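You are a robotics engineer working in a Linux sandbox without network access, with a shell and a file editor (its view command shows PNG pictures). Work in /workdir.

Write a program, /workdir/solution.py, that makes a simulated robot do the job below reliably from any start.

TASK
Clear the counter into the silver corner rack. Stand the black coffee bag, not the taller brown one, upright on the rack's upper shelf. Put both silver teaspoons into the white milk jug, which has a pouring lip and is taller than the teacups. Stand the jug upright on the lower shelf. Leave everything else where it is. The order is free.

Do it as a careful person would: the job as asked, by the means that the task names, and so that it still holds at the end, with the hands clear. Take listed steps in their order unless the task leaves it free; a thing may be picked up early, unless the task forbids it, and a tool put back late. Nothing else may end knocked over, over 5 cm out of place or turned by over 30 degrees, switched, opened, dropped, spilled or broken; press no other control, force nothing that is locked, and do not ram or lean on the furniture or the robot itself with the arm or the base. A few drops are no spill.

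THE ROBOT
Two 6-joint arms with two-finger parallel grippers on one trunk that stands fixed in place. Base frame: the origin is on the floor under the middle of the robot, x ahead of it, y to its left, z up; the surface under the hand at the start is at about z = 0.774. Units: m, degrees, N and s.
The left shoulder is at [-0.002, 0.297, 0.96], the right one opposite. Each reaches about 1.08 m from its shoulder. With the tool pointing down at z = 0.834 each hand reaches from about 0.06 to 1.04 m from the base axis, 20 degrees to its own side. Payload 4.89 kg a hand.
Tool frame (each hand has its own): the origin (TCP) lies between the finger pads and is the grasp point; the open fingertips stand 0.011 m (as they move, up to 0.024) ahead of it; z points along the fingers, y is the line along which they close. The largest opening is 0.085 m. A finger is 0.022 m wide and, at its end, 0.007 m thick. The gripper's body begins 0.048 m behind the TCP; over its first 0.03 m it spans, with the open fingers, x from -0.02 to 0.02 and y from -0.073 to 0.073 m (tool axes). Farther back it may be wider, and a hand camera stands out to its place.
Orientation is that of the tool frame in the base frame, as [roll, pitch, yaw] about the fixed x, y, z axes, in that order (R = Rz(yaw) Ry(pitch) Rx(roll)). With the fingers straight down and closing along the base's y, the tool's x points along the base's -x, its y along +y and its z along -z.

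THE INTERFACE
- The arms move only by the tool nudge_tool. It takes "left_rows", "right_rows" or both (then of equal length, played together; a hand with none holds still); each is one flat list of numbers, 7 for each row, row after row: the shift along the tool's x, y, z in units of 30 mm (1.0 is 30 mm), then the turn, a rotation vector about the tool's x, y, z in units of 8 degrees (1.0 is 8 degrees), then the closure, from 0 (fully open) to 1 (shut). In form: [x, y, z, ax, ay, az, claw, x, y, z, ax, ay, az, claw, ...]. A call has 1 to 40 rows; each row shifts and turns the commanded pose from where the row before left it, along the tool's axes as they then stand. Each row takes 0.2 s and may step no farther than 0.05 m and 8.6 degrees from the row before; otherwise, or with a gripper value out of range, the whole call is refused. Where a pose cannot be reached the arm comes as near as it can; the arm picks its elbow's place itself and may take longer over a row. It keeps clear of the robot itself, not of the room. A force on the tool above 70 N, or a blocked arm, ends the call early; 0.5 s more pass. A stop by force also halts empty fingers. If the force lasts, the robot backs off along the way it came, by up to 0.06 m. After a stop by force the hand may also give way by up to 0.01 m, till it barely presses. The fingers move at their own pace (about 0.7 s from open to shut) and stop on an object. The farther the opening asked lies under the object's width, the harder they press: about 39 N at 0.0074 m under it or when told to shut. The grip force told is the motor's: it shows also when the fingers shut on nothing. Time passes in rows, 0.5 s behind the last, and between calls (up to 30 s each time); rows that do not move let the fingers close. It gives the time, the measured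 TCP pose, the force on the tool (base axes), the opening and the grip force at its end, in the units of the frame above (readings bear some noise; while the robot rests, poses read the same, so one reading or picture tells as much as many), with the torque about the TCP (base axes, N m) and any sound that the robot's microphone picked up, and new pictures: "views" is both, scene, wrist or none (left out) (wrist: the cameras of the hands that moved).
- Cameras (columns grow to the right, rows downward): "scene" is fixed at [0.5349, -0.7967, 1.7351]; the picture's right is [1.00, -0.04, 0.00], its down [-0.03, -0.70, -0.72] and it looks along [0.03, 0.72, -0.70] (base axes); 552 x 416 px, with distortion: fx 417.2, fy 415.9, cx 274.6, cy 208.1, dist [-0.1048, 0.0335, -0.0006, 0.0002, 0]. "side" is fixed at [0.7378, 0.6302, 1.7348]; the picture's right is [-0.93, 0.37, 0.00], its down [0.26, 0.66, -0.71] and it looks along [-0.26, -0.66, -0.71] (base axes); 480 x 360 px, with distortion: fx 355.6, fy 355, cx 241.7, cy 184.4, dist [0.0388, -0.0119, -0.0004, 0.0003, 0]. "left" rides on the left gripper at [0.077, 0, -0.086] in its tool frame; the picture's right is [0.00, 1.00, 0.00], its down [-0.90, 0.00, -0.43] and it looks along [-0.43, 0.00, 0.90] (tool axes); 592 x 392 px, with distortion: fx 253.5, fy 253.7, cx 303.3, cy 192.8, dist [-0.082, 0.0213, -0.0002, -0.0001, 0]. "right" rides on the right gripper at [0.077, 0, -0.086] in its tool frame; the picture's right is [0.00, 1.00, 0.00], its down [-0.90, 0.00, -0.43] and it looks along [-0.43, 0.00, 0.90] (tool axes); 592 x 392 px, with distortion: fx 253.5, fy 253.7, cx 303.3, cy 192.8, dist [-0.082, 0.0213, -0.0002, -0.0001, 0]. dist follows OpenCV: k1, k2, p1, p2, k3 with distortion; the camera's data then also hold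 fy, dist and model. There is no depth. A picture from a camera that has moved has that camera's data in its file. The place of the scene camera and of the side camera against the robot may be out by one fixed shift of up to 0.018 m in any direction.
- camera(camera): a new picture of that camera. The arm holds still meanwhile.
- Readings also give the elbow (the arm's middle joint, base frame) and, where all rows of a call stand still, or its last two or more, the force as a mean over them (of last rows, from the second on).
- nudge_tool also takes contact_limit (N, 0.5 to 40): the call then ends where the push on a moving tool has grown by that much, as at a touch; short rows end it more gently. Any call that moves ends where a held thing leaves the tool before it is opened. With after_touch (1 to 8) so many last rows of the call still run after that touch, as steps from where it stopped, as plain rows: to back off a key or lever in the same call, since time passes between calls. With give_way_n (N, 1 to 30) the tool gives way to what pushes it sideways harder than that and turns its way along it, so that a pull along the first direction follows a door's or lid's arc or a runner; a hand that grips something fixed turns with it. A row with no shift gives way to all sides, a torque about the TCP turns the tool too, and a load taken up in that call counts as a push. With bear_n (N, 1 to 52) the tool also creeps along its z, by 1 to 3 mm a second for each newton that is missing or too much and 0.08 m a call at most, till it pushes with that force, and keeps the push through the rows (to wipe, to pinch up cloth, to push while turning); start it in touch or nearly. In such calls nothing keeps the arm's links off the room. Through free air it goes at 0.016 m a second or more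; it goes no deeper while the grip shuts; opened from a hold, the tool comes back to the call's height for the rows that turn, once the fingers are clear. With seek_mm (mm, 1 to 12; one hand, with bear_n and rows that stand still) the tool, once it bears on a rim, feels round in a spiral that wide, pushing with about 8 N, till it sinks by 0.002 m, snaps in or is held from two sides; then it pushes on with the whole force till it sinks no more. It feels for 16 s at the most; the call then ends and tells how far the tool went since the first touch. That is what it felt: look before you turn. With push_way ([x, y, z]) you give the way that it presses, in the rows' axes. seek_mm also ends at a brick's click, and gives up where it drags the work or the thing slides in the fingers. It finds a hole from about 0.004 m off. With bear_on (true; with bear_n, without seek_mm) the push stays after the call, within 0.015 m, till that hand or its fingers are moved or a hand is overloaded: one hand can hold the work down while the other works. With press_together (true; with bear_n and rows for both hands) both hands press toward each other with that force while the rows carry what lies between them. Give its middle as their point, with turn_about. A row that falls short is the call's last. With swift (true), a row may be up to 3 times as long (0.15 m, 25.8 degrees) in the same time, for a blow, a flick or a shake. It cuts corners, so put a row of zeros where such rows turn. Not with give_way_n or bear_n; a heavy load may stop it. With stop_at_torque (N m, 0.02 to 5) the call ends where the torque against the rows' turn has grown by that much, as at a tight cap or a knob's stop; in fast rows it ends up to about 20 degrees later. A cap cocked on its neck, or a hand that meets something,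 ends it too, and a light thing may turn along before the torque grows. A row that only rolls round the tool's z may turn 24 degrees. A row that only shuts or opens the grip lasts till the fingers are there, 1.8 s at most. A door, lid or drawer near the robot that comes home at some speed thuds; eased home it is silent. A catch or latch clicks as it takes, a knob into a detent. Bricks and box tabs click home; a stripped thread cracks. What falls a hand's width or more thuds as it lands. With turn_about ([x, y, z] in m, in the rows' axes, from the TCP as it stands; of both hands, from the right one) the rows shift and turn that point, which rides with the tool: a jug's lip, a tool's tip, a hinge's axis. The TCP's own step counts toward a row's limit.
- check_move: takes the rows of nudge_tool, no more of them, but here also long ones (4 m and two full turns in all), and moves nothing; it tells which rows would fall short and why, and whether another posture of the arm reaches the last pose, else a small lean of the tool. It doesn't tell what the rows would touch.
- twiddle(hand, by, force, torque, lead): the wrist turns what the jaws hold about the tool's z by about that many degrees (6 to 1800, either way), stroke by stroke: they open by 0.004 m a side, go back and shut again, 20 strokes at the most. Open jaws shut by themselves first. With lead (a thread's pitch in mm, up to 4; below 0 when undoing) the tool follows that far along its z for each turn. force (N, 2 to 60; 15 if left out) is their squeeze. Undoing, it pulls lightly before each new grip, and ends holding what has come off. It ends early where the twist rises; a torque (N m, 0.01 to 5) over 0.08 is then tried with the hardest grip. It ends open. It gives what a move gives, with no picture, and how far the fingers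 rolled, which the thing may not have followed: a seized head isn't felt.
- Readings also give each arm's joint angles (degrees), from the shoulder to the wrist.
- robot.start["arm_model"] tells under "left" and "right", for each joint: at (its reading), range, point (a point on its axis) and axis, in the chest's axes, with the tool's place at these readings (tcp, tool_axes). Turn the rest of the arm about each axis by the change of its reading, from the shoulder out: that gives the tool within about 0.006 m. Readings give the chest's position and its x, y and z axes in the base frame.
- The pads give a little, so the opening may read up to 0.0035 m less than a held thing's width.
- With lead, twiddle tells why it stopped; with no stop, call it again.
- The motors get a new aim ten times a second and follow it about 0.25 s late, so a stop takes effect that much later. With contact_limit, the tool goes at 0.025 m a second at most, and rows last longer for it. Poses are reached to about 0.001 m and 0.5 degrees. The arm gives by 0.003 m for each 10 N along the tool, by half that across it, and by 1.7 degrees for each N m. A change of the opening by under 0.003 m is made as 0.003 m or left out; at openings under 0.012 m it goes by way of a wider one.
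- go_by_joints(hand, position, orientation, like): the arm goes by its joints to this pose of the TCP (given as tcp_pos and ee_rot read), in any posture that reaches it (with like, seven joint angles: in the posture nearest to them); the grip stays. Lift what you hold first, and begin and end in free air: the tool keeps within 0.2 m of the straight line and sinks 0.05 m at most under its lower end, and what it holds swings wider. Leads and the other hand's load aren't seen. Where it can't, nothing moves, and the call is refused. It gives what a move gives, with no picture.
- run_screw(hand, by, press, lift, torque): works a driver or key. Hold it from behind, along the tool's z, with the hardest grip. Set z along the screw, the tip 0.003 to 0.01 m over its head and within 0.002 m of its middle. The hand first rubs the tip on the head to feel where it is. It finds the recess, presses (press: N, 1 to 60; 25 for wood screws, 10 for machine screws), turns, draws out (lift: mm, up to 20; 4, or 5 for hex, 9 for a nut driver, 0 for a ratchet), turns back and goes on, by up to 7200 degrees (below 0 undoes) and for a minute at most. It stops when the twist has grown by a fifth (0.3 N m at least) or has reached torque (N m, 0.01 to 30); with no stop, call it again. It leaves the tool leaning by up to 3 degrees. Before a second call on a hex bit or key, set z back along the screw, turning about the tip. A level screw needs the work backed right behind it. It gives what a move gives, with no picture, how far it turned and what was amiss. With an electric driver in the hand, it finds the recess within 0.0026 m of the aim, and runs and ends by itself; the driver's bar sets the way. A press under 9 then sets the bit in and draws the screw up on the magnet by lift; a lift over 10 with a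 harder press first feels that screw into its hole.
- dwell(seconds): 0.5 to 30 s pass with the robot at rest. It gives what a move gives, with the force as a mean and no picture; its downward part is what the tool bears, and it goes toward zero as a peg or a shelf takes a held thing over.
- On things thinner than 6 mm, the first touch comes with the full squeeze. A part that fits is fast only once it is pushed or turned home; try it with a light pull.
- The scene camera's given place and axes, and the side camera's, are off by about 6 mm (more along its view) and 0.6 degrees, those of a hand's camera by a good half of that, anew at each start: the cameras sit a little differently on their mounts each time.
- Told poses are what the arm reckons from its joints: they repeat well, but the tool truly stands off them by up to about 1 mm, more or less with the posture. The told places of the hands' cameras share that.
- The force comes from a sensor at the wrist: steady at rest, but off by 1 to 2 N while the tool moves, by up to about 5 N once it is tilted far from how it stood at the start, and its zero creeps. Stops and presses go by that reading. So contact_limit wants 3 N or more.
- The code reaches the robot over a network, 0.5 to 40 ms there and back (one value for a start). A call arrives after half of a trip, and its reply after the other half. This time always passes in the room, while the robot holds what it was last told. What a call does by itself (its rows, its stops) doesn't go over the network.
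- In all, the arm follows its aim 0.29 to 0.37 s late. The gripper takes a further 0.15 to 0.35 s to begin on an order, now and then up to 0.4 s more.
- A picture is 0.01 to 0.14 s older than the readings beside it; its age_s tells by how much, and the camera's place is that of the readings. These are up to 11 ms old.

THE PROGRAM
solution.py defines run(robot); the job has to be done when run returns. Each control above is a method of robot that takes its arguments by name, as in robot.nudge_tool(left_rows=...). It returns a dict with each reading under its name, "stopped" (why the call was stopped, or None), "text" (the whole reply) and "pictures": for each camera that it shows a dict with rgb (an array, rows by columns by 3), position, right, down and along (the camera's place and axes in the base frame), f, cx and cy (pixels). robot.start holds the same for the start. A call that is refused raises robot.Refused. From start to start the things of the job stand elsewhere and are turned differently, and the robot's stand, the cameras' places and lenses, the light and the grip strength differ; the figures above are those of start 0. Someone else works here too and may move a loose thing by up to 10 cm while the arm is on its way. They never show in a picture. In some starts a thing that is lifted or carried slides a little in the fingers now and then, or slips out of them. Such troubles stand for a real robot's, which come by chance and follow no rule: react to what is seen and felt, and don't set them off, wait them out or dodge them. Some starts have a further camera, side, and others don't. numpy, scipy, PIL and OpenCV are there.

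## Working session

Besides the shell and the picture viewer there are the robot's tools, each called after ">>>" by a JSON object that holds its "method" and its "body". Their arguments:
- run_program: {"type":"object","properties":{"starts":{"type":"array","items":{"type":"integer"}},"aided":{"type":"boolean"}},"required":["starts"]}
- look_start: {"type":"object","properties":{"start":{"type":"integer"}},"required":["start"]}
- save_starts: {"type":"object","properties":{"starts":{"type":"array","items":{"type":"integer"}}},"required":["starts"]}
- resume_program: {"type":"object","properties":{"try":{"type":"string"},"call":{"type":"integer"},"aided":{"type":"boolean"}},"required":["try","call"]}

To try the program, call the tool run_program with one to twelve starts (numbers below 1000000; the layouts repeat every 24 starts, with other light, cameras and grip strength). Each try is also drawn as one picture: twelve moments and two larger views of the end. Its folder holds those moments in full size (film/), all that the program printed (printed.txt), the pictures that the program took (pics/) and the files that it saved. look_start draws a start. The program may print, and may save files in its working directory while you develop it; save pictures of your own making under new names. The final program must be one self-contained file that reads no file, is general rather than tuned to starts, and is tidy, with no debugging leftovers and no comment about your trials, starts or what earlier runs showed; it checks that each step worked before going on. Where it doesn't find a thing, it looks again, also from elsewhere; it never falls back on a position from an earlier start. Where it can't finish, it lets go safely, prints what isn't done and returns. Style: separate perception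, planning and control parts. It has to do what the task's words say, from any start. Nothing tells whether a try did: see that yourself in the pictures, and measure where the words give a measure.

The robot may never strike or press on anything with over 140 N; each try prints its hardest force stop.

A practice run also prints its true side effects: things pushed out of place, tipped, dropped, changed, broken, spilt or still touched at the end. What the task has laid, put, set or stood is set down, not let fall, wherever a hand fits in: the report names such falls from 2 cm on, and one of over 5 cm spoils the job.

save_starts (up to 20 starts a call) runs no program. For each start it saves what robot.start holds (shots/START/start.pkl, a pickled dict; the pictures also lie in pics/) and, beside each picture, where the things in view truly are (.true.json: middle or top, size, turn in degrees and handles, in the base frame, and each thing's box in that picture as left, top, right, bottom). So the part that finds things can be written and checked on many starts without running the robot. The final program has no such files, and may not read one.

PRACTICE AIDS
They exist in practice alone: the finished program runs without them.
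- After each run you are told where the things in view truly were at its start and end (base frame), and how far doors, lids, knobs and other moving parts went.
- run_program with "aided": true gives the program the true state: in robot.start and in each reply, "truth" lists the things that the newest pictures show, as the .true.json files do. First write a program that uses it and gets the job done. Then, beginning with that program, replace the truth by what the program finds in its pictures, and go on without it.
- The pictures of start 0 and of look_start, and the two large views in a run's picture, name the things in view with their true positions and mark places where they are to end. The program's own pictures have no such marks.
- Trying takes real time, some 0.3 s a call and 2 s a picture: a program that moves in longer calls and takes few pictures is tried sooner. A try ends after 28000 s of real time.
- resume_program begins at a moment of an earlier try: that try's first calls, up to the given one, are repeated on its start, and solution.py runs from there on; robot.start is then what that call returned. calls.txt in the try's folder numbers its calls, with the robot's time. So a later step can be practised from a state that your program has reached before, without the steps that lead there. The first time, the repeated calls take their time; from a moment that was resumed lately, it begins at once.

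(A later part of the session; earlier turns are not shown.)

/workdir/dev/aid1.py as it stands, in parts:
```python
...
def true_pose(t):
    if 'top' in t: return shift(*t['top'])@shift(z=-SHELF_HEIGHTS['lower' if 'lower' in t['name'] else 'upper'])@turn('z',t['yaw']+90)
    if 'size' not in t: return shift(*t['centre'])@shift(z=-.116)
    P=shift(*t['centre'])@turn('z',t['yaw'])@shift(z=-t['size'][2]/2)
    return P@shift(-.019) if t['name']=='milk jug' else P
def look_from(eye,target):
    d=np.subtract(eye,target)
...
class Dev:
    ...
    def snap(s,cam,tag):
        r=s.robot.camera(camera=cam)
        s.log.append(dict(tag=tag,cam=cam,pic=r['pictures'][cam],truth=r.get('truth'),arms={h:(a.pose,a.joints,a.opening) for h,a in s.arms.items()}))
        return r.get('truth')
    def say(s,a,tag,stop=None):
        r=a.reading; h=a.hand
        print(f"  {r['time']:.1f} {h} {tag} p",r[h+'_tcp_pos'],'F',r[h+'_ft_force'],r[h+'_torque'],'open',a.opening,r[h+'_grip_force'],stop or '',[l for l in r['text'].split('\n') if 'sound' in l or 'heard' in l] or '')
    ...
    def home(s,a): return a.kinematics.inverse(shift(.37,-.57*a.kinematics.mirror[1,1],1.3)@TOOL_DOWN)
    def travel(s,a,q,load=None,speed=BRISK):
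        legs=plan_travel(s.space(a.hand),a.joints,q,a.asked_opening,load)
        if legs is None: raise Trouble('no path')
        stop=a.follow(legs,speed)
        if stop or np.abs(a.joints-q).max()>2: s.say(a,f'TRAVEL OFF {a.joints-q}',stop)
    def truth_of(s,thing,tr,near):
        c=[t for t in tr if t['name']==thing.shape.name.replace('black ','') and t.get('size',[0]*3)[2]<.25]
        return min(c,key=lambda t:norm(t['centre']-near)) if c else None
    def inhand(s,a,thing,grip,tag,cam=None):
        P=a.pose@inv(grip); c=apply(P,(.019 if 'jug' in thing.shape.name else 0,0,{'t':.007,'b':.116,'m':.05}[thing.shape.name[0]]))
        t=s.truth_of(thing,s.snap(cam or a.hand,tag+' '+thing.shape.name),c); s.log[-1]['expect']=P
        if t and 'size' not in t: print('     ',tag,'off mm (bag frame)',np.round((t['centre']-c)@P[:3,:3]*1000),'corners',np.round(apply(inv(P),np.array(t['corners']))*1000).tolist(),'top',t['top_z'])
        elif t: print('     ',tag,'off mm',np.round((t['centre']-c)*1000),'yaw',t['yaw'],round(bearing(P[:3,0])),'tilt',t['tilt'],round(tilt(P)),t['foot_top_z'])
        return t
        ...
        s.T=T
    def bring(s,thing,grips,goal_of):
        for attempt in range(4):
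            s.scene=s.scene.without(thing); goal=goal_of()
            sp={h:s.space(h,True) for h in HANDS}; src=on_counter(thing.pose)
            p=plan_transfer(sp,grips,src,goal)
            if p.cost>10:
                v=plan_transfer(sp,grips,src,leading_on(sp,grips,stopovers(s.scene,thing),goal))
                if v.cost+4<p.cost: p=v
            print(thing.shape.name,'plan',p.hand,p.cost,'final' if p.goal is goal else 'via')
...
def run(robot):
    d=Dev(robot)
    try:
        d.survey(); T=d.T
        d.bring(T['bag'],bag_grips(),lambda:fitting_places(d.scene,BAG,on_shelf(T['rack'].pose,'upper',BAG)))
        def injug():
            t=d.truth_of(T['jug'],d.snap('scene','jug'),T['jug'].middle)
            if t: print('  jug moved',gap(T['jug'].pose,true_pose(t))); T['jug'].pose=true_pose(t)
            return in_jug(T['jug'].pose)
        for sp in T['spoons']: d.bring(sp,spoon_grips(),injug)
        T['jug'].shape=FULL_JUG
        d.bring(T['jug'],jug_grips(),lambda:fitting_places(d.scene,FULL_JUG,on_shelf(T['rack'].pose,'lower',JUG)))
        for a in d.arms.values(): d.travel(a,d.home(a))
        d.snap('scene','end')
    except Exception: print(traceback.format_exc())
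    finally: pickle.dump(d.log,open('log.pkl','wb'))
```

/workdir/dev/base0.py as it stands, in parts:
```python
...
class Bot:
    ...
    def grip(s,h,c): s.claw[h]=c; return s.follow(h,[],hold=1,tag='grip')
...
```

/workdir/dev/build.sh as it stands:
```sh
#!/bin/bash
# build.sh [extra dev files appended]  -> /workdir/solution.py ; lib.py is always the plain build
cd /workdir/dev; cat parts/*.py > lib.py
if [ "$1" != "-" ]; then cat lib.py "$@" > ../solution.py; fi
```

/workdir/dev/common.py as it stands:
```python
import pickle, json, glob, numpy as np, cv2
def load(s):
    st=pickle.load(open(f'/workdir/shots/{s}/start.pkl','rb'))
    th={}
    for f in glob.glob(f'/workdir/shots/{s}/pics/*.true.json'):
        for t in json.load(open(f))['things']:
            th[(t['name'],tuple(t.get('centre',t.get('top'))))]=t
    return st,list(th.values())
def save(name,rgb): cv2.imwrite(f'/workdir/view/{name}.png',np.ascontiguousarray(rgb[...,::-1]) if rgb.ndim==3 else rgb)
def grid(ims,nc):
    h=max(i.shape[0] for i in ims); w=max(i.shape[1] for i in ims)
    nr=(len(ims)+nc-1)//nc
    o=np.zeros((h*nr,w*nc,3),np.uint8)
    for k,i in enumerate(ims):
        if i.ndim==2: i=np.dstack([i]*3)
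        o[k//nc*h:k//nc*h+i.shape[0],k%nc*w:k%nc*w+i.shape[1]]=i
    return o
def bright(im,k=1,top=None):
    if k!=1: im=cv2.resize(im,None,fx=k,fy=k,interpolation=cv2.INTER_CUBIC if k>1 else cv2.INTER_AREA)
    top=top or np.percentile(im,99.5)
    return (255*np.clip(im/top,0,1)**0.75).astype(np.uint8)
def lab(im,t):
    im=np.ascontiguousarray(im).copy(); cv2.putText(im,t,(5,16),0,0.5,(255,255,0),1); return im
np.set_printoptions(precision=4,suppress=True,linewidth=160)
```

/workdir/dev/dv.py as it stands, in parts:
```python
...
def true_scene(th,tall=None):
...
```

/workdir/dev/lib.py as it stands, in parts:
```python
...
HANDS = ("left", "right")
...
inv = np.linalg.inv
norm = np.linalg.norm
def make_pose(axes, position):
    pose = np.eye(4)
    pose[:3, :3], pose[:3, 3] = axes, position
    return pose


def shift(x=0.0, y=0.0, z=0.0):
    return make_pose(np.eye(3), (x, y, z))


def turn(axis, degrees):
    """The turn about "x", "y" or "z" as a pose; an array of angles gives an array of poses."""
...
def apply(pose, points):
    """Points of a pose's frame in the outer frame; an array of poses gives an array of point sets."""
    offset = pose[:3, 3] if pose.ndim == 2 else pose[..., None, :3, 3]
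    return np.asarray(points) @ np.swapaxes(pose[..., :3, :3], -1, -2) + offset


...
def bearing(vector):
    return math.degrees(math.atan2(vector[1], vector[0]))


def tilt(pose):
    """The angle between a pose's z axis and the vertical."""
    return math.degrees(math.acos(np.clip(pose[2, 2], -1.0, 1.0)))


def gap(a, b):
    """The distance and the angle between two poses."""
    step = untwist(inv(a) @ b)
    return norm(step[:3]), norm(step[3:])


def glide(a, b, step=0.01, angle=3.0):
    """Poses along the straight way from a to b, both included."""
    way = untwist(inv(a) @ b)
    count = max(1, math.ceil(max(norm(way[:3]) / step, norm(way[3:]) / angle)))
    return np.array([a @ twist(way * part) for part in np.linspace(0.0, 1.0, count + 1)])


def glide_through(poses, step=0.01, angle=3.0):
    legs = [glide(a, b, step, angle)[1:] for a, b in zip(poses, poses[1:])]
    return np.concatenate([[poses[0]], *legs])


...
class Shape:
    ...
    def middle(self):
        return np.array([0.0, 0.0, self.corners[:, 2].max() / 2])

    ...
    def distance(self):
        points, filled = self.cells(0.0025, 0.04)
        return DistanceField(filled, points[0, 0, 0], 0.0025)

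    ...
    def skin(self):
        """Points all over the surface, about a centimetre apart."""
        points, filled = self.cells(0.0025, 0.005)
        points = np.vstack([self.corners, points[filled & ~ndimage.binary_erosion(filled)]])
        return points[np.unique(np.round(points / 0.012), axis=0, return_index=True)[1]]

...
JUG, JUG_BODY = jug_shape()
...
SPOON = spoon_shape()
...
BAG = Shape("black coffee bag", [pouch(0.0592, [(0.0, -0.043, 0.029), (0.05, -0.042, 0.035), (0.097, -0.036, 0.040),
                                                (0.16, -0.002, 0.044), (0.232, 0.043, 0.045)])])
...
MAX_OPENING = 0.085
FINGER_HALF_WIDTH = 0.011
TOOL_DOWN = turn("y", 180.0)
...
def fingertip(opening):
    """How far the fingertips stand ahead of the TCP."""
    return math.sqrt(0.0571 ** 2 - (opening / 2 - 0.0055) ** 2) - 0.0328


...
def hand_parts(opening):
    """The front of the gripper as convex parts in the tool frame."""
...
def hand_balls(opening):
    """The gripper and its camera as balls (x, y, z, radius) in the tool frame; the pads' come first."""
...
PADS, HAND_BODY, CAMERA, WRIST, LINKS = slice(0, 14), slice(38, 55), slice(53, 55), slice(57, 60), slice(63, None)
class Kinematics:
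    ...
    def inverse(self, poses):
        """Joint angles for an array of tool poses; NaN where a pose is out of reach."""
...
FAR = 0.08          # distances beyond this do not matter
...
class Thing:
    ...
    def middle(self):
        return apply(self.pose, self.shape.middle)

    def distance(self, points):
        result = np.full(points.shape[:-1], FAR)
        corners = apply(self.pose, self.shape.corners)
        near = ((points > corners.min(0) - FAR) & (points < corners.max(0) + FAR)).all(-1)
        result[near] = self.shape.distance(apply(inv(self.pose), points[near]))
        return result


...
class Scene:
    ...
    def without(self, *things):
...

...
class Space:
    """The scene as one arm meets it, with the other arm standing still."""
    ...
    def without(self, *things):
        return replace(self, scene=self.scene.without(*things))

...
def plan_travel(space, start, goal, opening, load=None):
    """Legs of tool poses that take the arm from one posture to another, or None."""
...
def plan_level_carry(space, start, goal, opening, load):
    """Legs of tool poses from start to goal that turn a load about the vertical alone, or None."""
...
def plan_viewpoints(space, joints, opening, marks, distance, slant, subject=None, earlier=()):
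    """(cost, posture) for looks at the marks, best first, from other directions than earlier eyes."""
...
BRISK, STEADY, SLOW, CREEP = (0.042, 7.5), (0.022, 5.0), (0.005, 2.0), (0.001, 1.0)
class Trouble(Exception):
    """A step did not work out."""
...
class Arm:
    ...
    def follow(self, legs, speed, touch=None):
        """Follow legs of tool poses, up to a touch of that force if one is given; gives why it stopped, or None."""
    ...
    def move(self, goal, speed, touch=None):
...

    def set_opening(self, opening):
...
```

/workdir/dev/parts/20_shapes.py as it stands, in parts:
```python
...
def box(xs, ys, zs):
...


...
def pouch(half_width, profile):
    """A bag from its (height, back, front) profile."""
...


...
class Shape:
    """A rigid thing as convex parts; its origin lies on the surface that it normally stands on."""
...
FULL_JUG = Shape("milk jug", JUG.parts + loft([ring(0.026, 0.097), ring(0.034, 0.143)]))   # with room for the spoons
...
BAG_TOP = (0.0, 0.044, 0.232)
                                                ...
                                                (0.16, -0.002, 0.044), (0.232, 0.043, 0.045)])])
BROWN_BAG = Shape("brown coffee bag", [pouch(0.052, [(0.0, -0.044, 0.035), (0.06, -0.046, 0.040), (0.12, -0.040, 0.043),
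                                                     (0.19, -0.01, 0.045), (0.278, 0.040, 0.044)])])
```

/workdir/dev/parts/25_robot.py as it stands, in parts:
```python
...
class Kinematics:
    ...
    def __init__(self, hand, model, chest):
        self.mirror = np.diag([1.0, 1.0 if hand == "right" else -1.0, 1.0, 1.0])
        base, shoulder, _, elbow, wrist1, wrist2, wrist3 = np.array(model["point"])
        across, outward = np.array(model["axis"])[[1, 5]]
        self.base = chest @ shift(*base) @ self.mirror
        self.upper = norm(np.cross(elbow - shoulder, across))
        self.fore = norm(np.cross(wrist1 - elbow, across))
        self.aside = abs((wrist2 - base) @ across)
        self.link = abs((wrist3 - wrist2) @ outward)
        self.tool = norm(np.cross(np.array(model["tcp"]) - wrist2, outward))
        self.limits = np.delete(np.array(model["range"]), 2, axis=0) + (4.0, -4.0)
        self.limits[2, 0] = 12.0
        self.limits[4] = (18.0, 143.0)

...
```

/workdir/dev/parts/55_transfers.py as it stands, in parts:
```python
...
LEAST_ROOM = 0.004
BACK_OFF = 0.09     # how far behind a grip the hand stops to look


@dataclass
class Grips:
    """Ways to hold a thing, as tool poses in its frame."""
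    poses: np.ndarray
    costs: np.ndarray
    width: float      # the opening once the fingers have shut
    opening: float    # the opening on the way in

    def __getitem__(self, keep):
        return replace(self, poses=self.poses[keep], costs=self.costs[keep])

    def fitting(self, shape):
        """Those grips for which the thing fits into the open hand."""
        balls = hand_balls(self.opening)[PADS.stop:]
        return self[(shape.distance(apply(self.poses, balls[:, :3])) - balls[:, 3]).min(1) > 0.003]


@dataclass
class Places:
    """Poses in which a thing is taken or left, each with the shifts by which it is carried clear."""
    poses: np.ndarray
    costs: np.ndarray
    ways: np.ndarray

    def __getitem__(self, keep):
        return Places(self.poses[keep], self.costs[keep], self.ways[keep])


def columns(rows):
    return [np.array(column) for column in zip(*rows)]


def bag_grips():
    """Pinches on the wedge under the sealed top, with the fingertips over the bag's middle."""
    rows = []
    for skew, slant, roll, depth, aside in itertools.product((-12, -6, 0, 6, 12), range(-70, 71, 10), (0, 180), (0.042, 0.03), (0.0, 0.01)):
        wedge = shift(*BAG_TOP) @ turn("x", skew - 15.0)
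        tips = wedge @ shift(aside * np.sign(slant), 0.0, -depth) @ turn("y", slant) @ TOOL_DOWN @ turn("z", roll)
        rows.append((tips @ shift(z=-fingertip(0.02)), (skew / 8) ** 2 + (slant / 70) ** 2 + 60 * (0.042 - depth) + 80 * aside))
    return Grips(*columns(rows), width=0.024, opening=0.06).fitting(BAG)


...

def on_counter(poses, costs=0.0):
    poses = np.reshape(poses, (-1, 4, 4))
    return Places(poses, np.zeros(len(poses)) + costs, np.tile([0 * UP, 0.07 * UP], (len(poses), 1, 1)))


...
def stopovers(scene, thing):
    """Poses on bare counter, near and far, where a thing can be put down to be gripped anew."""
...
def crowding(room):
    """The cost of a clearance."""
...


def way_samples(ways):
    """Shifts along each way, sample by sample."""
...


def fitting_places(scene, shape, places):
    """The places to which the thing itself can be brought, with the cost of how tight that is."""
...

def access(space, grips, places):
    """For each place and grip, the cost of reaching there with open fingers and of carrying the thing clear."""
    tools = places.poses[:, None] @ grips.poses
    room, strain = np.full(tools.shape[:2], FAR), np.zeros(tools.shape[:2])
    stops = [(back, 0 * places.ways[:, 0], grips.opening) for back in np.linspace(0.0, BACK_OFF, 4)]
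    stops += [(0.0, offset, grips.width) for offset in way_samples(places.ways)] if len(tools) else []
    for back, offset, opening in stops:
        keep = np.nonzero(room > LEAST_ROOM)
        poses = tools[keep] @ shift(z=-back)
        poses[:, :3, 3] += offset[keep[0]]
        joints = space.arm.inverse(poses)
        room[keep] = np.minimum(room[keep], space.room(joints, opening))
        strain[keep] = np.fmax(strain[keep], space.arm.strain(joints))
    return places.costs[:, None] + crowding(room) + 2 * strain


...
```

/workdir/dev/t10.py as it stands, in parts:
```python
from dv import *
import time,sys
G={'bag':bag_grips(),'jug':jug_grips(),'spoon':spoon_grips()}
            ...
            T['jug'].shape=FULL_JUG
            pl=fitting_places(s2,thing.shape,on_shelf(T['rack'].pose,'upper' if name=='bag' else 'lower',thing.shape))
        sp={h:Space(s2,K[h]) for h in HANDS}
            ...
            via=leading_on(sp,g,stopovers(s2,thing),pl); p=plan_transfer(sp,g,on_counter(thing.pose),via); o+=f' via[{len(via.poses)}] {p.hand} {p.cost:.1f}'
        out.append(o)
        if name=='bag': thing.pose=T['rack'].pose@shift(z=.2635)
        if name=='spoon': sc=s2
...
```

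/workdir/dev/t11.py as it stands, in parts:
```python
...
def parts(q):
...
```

```bash
cd /workdir/dev; export OMP_NUM_THREADS=1 OPENBLAS_NUM_THREADS=1
sed -i 's/self.limits\[2, 0\] = 12.0/self.limits[2:4, 0] = (12.0, 25.0)/' parts/25_robot.py; ./build.sh -
python - <<'E'
from dv import *
for s in list(range(24))+[25,26]:
    st,th=load(s); sc,T=true_scene(th); b=T['bag'].pose; P=apply(b,np.array([(x,.044,.228) for x in(-.059,0,.059)])); L=inv(T['rack'].pose)@b
    w=(sc.wall[:3,3]-P)@sc.wall[:3,0]
    if min(w.min(),T['rack'].distance(P).min(),T['brown'].distance(P).min())<.06: print(s,L[:2,3].round(3),round(bearing(L[:3,1])),'wall',w.round(3),'rack',T['rack'].distance(P).round(3),'brown',T['brown'].distance(P).round(3))
E
```

```text
1 [ 0.091 -0.292] 0 wall [0.008 0.008 0.008] rack [0.08 0.08 0.08] brown [0.08  0.08  0.033]
11 [ 0.056 -0.253] 146 wall [0.157 0.124 0.091] rack [0.08  0.087 0.046] brown [0.08 0.08 0.08]
12 [ 0.007 -0.253] 143 wall [0.207 0.171 0.136] rack [0.08  0.099 0.054] brown [0.08 0.08 0.08]
13 [ 0.068 -0.247] 150 wall [0.142 0.113 0.083] rack [0.08  0.081 0.042] brown [0.08 0.08 0.08]
16 [ 0.061 -0.251] 127 wall [0.155 0.108 0.061] rack [0.08  0.074 0.045] brown [0.08 0.08 0.08]
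18 [ 0.042 -0.285] 104 wall [0.169 0.112 0.054] rack [0.08  0.08  0.077] brown [0.08 0.08 0.08]
19 [ 0.051 -0.225] 88 wall [0.15  0.091 0.032] rack [0.057 0.047 0.05 ] brown [0.08 0.08 0.08]
20 [ 0.034 -0.301] -105 wall [0.063 0.12  0.177] rack [0.08 0.08 0.08] brown [0.03  0.077 0.08 ]
22 [ 0.055 -0.305] 112 wall [0.159 0.104 0.049] rack [0.08 0.08 0.08] brown [0.08 0.08 0.08]
25 [ 0.091 -0.292] 0 wall [0.008 0.008 0.008] rack [0.08 0.08 0.08] brown [0.08  0.08  0.033]
```

```bash
cd /workdir/dev; export OMP_NUM_THREADS=1 OPENBLAS_NUM_THREADS=1
python - <<'E'
p='parts/20_shapes.py'; s=open(p).read()
s=s.replace('BROWN_BAG = Shape(','''# The black bag is soft: it leans to its front when it stands, and straightens when it hangs by its top.
HANGING_BAG = Shape("black coffee bag", [pouch(0.066, [(-0.008, -0.043, 0.033), (0.09, -0.045, 0.035), (0.232, -0.006, -0.004)])])
BROWN_BAG = Shape(''')
open(p,'w').write(s)
p='parts/55_transfers.py'; s=open(p).read()
a=s.index('@dataclass\nclass Grips'); b=s.index('@dataclass\nclass Places')
s=s[:a]+'''@dataclass
class Grips:
    """Ways to hold a thing, as tool poses in its frame."""
    poses: np.ndarray     # while it is carried
    entries: np.ndarray   # the way in, up to where the fingers shut
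    exits: np.ndarray     # the way out, from where they open
    costs: np.ndarray
    width: float          # the opening once the fingers have shut
    opening: float        # the opening on the way in and out

    def __getitem__(self, keep):
        return Grips(self.poses[keep], self.entries[keep], self.exits[keep], self.costs[keep], self.width, self.opening)


'''+s[b:]
a=s.index('def bag_grips'); b=s.index('def on_counter')
s=s[:a]+'''def straight_in(pose):
    return [pose @ shift(z=-back) for back in np.linspace(BACK_OFF, 0.0, 4)]


def plain_grip(pose, cost):
    return pose, straight_in(pose), straight_in(pose)[::-1], cost


def fits_hand(shape, pose, opening):
    balls = hand_balls(opening)[PADS.stop:]
    return (shape.distance(apply(pose, balls[:, :3])) - balls[:, 3]).min() > 0.002


def bag_pinches():
    """(pose, cost) of pinches on the middle of the straightened bag's top, slanting along its edge."""
    for slant, roll in itertools.product(range(-60, 61, 5), (0, 180)):
        attitude = turn("y", slant) @ TOOL_DOWN @ turn("z", roll)
        depth = 0.046 * math.cos(math.radians(slant)) - 0.008 * math.sin(math.radians(abs(slant)))
        yield shift(-0.006 * attitude[0, 2], -0.005, BAG_TOP[2] - depth) @ attitude, (slant / 35) ** 2


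def bag_grips():
    rows = []
    for (pose, cost), lean in itertools.product(bag_pinches(), (-12, 0, 12)):
        leaning = shift(y=0.037) @ pose
        entry = make_pose((turn("x", lean) @ pose)[:3, :3], leaning[:3, 3])
        rows.append((pose, straight_in(entry), straight_in(leaning)[::-1], cost + (lean / 20) ** 2))
    return Grips(*columns(rows), width=0.001, opening=0.064)


def bag_hooks():
    """For a bag with little room at its front: one fingertip dips behind its top and draws that back first."""
    rows = []
    fingertip_at = shift(0.0, -MAX_OPENING / 2, 0.0)
    for (pose, cost), lean in itertools.product(bag_pinches(), (25, 45)):
        lowest = pose[:3, :3] @ (-FINGER_HALF_WIDTH * np.sign(np.round(pose[2, 0], 3)), 0.0, fingertip(MAX_OPENING))
        hand = fingertip_at @ make_pose(pose[:3, :3], -lowest)
        stages = [(-0.03, 0.07, lean), (0.012, 0.012, lean), (0.012, -0.016, lean), (-0.014, -0.018, lean / 2)]
        entry = [shift(*BAG_TOP) @ shift(0.0, y, z) @ turn("x", angle) @ hand for y, z, angle in stages]
        rows.append((pose, entry + [shift(y=-0.015) @ pose], straight_in(shift(y=0.037) @ pose)[::-1], cost + 4))
    return Grips(*columns(rows), width=0.001, opening=MAX_OPENING)


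def jug_grips():
    """Grips on the body from the side, with the handle pointing away from the hand."""
    rows = []
    for yaw, pitch, roll, height in itertools.product(range(-45, 46, 15), (22, 30, 38, 50, 62), (0, 180), (0.05, 0.064, 0.078)):
        pose = shift(z=height) @ turn("z", yaw) @ turn("y", 90 + pitch) @ turn("z", roll)
        if fits_hand(FULL_JUG, pose, MAX_OPENING):
            rows.append(plain_grip(pose, (yaw / 50) ** 2 + 30 * abs(height - 0.064)))
    return Grips(*columns(rows), width=0.07, opening=MAX_OPENING)


def spoon_grips():
    """Pinches on the stem where it arches off the counter. Those nearer its end reach into the jug."""
    near_end = itertools.product([-0.026], (5, 12, 20, 28, 35), [0], [0])
    near_middle = itertools.product([-0.005], (-30, -15, 0, 15, 30), (-14, 0, 14), (0, 180))
    rows = []
    for along, lean, skew, roll in itertools.chain(near_end, near_middle):
        attitude = turn("x", skew) @ turn("y", -lean) @ turn("x", 180.0) @ turn("z", roll)
        tips = apply(attitude, box((-FINGER_HALF_WIDTH, FINGER_HALF_WIDTH), (-0.016, 0.016), [fingertip(0.008)]))
        lowest = attitude[:3, :3] @ (-FINGER_HALF_WIDTH * np.sign(np.round(attitude[2, 0], 3)), 0.0, fingertip(0.008))
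        pose = shift(along - lowest[0], -lowest[1], 0.001 - tips[:, 2].min()) @ attitude
        rows.append(plain_grip(pose, (lean / 40) ** 2 + abs(skew) / 5 + roll / 180))
    return Grips(*columns(rows), width=0.0075, opening=0.018)


'''+s[b:]
a=s.index('def access'); b=s.index('@dataclass\nclass Transfer')
s=s[:a]+'''def access(space, grips, places, paths):
    """For each place and grip, the cost of the open hand's path there and of carrying the thing clear."""
    room = np.full((len(places.poses), len(grips.poses)), FAR)
    strain = np.zeros_like(room)
    stops = [(tools, 0 * places.ways[:, 0], grips.opening) for tools in np.moveaxis(paths, 1, 0)]
    stops += [(grips.poses, offset, grips.width) for offset in way_samples(places.ways)] if room.size else []
    for tools, offset, opening in stops:
        i, j = np.nonzero(room > LEAST_ROOM)
        poses = places.poses[i] @ tools[j]
        poses[:, :3, 3] += offset[i]
        joints = space.arm.inverse(poses)
        room[i, j] = np.minimum(room[i, j], space.room(joints, opening))
        strain[i, j] = np.fmax(strain[i, j], space.arm.strain(joints))
    return places.costs[:, None] + crowding(room) + 2 * strain


def taking(space, grips, places):
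    return access(space, grips, places, grips.entries) + grips.costs


def leaving(space, grips, places):
    return access(space, grips, places, grips.exits)


'''+s[b:]
a=s.index('@dataclass\nclass Transfer')
s=s[:a]+'''@dataclass
class Transfer:
    cost: float
    hand: str = None
    grip: Grips = None    # a single one
    goal: Places = None


def plan_transfer(spaces, grips, source, goal):
    """The best hand and grip to bring a thing from its source to one of the goal's places."""
    best = Transfer(np.inf)
    for hand, space in spaces.items():
        costs = taking(space, grips, source)[0]
        order = np.argsort(costs)[:min(80, np.isfinite(costs).sum())]
        costs = costs[order] + leaving(space, grips[order], goal).min(0, initial=np.inf)
        if costs.min(initial=np.inf) < best.cost:
            best = Transfer(costs.min(), hand, grips[order[[costs.argmin()]]], goal)
    return best


def leading_on(spaces, grips, places, goal):
    """The places from which a thing can be brought on to the goal, with the cost of that."""
    costs = np.full(len(places.poses), np.inf)
    for space in spaces.values():
        onward = leaving(space, grips, goal).min(0, initial=np.inf)
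        order = np.argsort(onward + grips.costs)[:12]
        costs = np.minimum(costs, (taking(space, grips[order], places) + onward[order]).min(1))
    return replace(places, costs=costs)[np.isfinite(costs)]
'''
open(p,'w').write(s)
p='t10.py'; s=open(p).read()
s=s.replace("fitting_places(s2,thing.shape,","fitting_places(s2,HANGING_BAG if name=='bag' else thing.shape,")
s=s.replace("        out.append(o)\n","""        if name=='bag' and p.cost>6:
            sp2={h:Space(replace(s2,wall=s2.wall@shift(.02)),K[h]) for h in HANDS}
            for goal in (pl,leading_on(sp,g,stopovers(s2,thing),pl)): p=plan_transfer(sp2,bag_hooks(),on_counter(thing.pose),goal); o+=f' hook {p.cost:.1f}'
        if name=='bag' and p.hand: o+=f' slant {180-tilt(p.grip.poses[0]):.0f}'
        out.append(o)
        if BAGONLY: break
""").replace("import time,sys","import time,sys,os\nBAGONLY=os.environ.get('B')")
open(p,'w').write(s)
E
./build.sh -; B=1 python t10.py $(seq 0 23) | sed 's/right/R/g; s/left/L/g; s/None inf/-/g' | paste - -
```

```text
0 | bag R 2.2 slant 40 | 0.5s	1 | bag - via[143] - hook 21.7 hook 19.1 slant 35 | 1.7s
2 | bag - via[37] R 4.2 slant 0 | 0.8s	3 | bag R 2.5 slant 40 | 0.2s
4 | bag R 2.4 slant 40 | 0.2s	5 | bag R 3.5 slant 40 | 0.2s
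6 | bag R 3.0 slant 50 | 0.2s	7 | bag R 2.7 slant 45 | 0.3s
8 | bag - via[121] R 6.8 hook inf hook inf | 1.1s	9 | bag R 2.2 slant 40 | 0.2s
10 | bag R 3.1 slant 50 | 0.2s	11 | bag R 3.0 slant 50 | 0.2s
12 | bag - via[58] R 4.0 slant 25 | 0.9s	13 | bag R 3.0 slant 45 | 0.2s
14 | bag R 2.2 slant 40 | 0.2s	15 | bag R 2.7 slant 45 | 0.2s
16 | bag R 2.9 slant 45 | 0.2s	17 | bag R 2.2 slant 40 | 0.2s
18 | bag R 2.6 slant 45 | 0.2s	19 | bag - via[135] - hook 9.2 hook 9.2 slant 25 | 1.6s
20 | bag R 8.4 hook inf hook 13.6 slant 30 | 0.5s	21 | bag R 5.3 slant 60 | 0.1s
22 | bag R 3.4 slant 55 | 0.2s	23 | bag R 2.7 slant 40 | 0.2s
```

```bash
cd /workdir/dev; export OMP_NUM_THREADS=1 OPENBLAS_NUM_THREADS=1
python - <<'E'
p='parts/55_transfers.py'; s=open(p).read()
a=s.index('def bag_grips'); b=s.index('def bag_hooks')
s=s[:a]+'''def bag_grips():
    """The top is pinched where it leans, straightened before the lift, and leant again before it is let go."""
    rows = []
    for (pinch, cost), first, then in itertools.product(bag_pinches(), (-14, 0, 14), (-14, 0, 14)):
        entry, pose = (make_pose((turn("x", lean) @ pinch)[:3, :3], pinch[:3, 3]) for lean in (first, then))
        rows.append((pose, straight_in(BAG_LEAN @ entry), straight_in(BAG_LEAN @ pose)[::-1],
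                     cost + ((first + 5) / 20) ** 2 + ((then + 5) / 15) ** 2))
    return Grips(*columns(rows), width=0.001, opening=0.064)


'''+s[b:]
s=s.replace("straight_in(shift(y=0.037) @ pose)","straight_in(BAG_LEAN @ pose)").replace("stops to look\n","stops to look\nBAG_LEAN = shift(y=0.037)\n")
open(p,'w').write(s)

p='aid1.py'; s=open(p).read()
s=s.replace("    if 'size' not in t: return shift(*t['centre'])@shift(z=-.116)\n","""    if 'size' not in t:
        c=np.array(t['corners']); k=max(range(4),key=lambda k:(norm((c[k]-c[k-1])[:2])>.108)*10+c[k,2]+c[k-1,2])
        return shift(*t['centre'][:2],2*t['centre'][2]-t['top_z'])@turn('z',bearing((c[k]+c[k-1])/2-c.mean(0))-90)
""")
a=s.index('    def bring'); b=s.index('def run')
s=s[:a]+'''    def bring(s,thing,grips,goal_of,ignore=None):
        for attempt in range(5):
            s.scene=s.scene.without(thing); goal=goal_of()
            sp={h:s.space(h,True).without(ignore) for h in HANDS}; src=on_counter(thing.pose)
            if ignore: sp={h:replace(x,scene=replace(x.scene,things=x.scene.things+[Thing(LOW,ignore.pose)])) for h,x in sp.items()}
            p=plan_transfer(sp,grips,src,goal)
            if p.cost>10:
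                via=leading_on(sp,grips,stopovers(s.scene,thing),goal); v=plan_transfer(sp,grips,src,via)
                if v.cost+4<p.cost: p=v
                if p.hand is None and thing.shape is BAG: p=plan_transfer({h:replace(x,scene=replace(x.scene,wall=x.scene.wall@shift(.02))) for h,x in sp.items()},bag_hooks(),src,goal); print('HOOK')
            print(thing.shape.name,'plan',p.hand,round(p.cost,1),'final' if p.goal is goal else 'via')
            s.scene.things.append(thing)
            if p.hand is None: return
            a=s.arms[p.hand]; o=s.arms['left' if p.hand=='right' else 'right']; K=a.kinematics; g=p.grip
            if np.abs(o.joints-s.home(o)).max()>3: s.travel(o,s.home(o))
            a.asked_opening=g.opening
            if attempt==0:
                v=plan_viewpoints(s.space(a.hand),a.joints,g.opening,thing.middle[None],.25 if thing.shape is not BAG else .36,45,thing)
                if v: s.travel(a,v[0][1]); s.snap(a.hand,'look '+thing.shape.name)
            s.travel(a,K.inverse(thing.pose@g.entries[0,0]))
            t=s.truth_of(thing,s.snap(a.hand,'pre '+thing.shape.name),thing.middle)
            if not t or norm(t['centre']-thing.middle)>.04: t=s.truth_of(thing,s.snap('scene','lost'),thing.middle)
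            d=gap(thing.pose,true_pose(t)); thing.pose=true_pose(t); thing.pose[2,3]=s.scene.counter
            if d[0]>.01 or d[1]>5: print('   MOVED',d); continue
            E=thing.pose@g.entries[0]
            for e in E:
                over=((apply(e,np.vstack(hand_parts(g.opening)))-s.scene.wall[:3,3])@s.scene.wall[:3,0]).max()+.001
                if over>0:
                    if not hasattr(s,'felt'):
                        n=s.scene.wall[:3,0]; x=shift(*-n*(over+.012))@e; a.move(x,STEADY); st=a.move(shift(*n*.03)@x,CREEP,3); s.felt=(a.pose[:3,3]-x[:3,3])@n-.013; print('WALL at',.143+s.felt,st); s.scene.wall=s.scene.wall@shift(s.felt); over-=s.felt
                    e[:3,3]-=s.scene.wall[:3,0]*over
            G=E[-1]
            if thing.shape is SPOON:
                a.move(shift(z=.005)@G,STEADY); st=a.move(shift(z=-.005)@G,CREEP,3); a.move(shift(z=.0005)@a.pose,CREEP)
            elif len(E)==5:
                for e in E[1:]: st=a.move(e,SLOW,8); s.say(a,'hook',st); s.inhand(a,thing,inv(thing.pose)@a.pose,'hook')
            else: st=a.move(G,(.012,3))
            a.set_opening(0); grip=inv(thing.pose)@a.pose if thing.shape is SPOON else g.poses[0]; F=a.force; o0=a.opening
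            s.scene=s.scene.without(thing)
            st=a.follow([glide_through([a.pose,shift(z=.003)@thing.pose@grip,shift(z=.07)@thing.pose@grip])],(.012,3)); print('   lifted',o0,a.opening,a.reading[a.hand+'_grip_force'],'dF',(a.force-F).round(1),st or ''); t=s.inhand(a,thing,grip,'lifted')
            def lost(st):
                if (a.opening<.002 and thing.shape is not BAG) or st:
                    a.set_opening(g.opening); s.snap(a.hand,'lost'); s.travel(a,s.home(a)); tr=s.snap('scene','lost'); t=s.truth_of(thing,tr,thing.middle); print('   LOST',t)
                    thing.pose=true_pose(t); s.scene.things.append(thing); return True
            if lost(st): continue
            c=leaving(sp[a.hand],g,p.goal)[:,0]; i=c.argmin(); G=p.goal.poses[i]@grip; way=[shift(*w)@G for w in p.goal.ways[i][::-1]]
            load=apply(inv(grip),(HANGING_BAG if thing.shape is BAG else thing.shape).skin[::1 if thing.shape is SPOON else 3])
            if thing.shape is SPOON: legs=plan_travel(s.space(a.hand),a.joints,K.inverse(way[0]),.008,load)
            else: legs=plan_level_carry(s.space(a.hand),a.pose,way[0],grips.width,load)
            if legs is None: raise Trouble('no carry')
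            st=a.follow(legs,STEADY); print('   carried',a.opening,st or ''); s.inhand(a,thing,grip,'carried')
            if lost(st): continue
            if gap(a.pose,way[0])[0]>.01: raise Trouble(a.reading['text'])
            way[-1]=shift(z=.03 if thing.shape is BAG else .012)@G
            st=a.follow([glide(x,y) for x,y in zip(way,way[1:])],SLOW,5)
            if st: s.say(a,'over',st)
            st=a.move(shift(z=-.012)@G,CREEP,3); print(f'   down dz {a.pose[2,3]-G[2,3]:.4f}',bool(st))
            if thing.shape is BAG: s.inhand(a,thing,grip,'down'); a.move(shift(z=-.004)@a.pose@inv(grip)@g.exits[0,0],SLOW)
            a.set_opening(g.opening)
            st=a.move(a.pose@shift(z=-BACK_OFF),(.012,3)); t=s.inhand(a,thing,inv(p.goal.poses[i])@a.pose,'left')
            if p.goal is goal and thing.shape is SPOON: return
            thing.pose=true_pose(t); s.scene.things.append(thing)
            if p.goal is goal: return
LOW=Shape('x',JUG.parts[:2]+JUG.parts[5:])
'''+s[b:]
s=s.replace("fitting_places(d.scene,BAG,","fitting_places(d.scene,HANGING_BAG,").replace("d.bring(sp,spoon_grips(),injug)","d.bring(sp,spoon_grips(),injug,T['jug'])")
s=s.replace("if t: print('  jug moved',gap(T['jug'].pose,true_pose(t))); T","if t and gap(T['jug'].pose,true_pose(t))[0]>.002: print('  JUG MOVED',gap(T['jug'].pose,true_pose(t))); T")
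s=s.replace("'corners',np.round(apply(inv(P),np.array(t['corners']))*1000).tolist(),'top',t['top_z'])","'y',np.round(np.sort(apply(inv(P),np.array(t['corners']))[:,1])*1000),'top',round(t['top_z']-P[2,3],3))")
s=s.replace(",t['foot_top_z'])",")")
open(p,'w').write(s)
E
./build.sh aid1.py;  python fake.py 1 | cut -c1-130 | head -20
```

```text
HOOK
black coffee bag plan right 21.7 final
WALL at 0.15991744702212193 None
  31.6 right hook p [0.9631, -0.3058, 0.9891] F [0.0, 0.0, 0.0] [0.0, 0.0, 0.0] open 0.085 0.1  
      hook off mm [ 0.  0. -1.] yaw -92.0 -92 tilt 0 0
  32.8 right hook p [0.9564, -0.3057, 0.9611] F [0.0, 0.0, 0.0] [0.0, 0.0, 0.0] open 0.085 0.1  
      hook off mm [ 0.  0. -1.] yaw -92.0 -92 tilt 0 0
  35.2 right hook p [0.9261, -0.3046, 0.9761] F [0.0, 0.0, 0.0] [0.0, 0.0, 0.0] open 0.085 0.1  
      hook off mm [ 0.  0. -1.] yaw -92.0 -92 tilt 0 0
  37.6 right hook p [0.9209, -0.3107, 0.9634] F [0.0, 0.0, 0.0] [0.0, 0.0, 0.0] open 0.085 0.1  
      hook off mm [ 0.  0. -1.] yaw -92.0 -92 tilt 0 0
   lifted 0.008 0.008 0.1 dF [0. 0. 0.] 
      lifted off mm [ -0.   0. -70.] yaw -92.0 -92 tilt 0 0
   carried 0.008 
      carried off mm [ 100. -278. -350.] yaw -92.0 -137 tilt 0 0
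   down dz -0.0119 False
      down off mm [ 100. -278. -252.] yaw -92.0 -137 tilt 0 0
      left off mm [ 100. -278. -264.] yaw -92.0 -137 tilt 0 0
teaspoon plan left 5.0 final
   lifted 0.008 0.008 0.1 dF [0. 0. 0.] 
```

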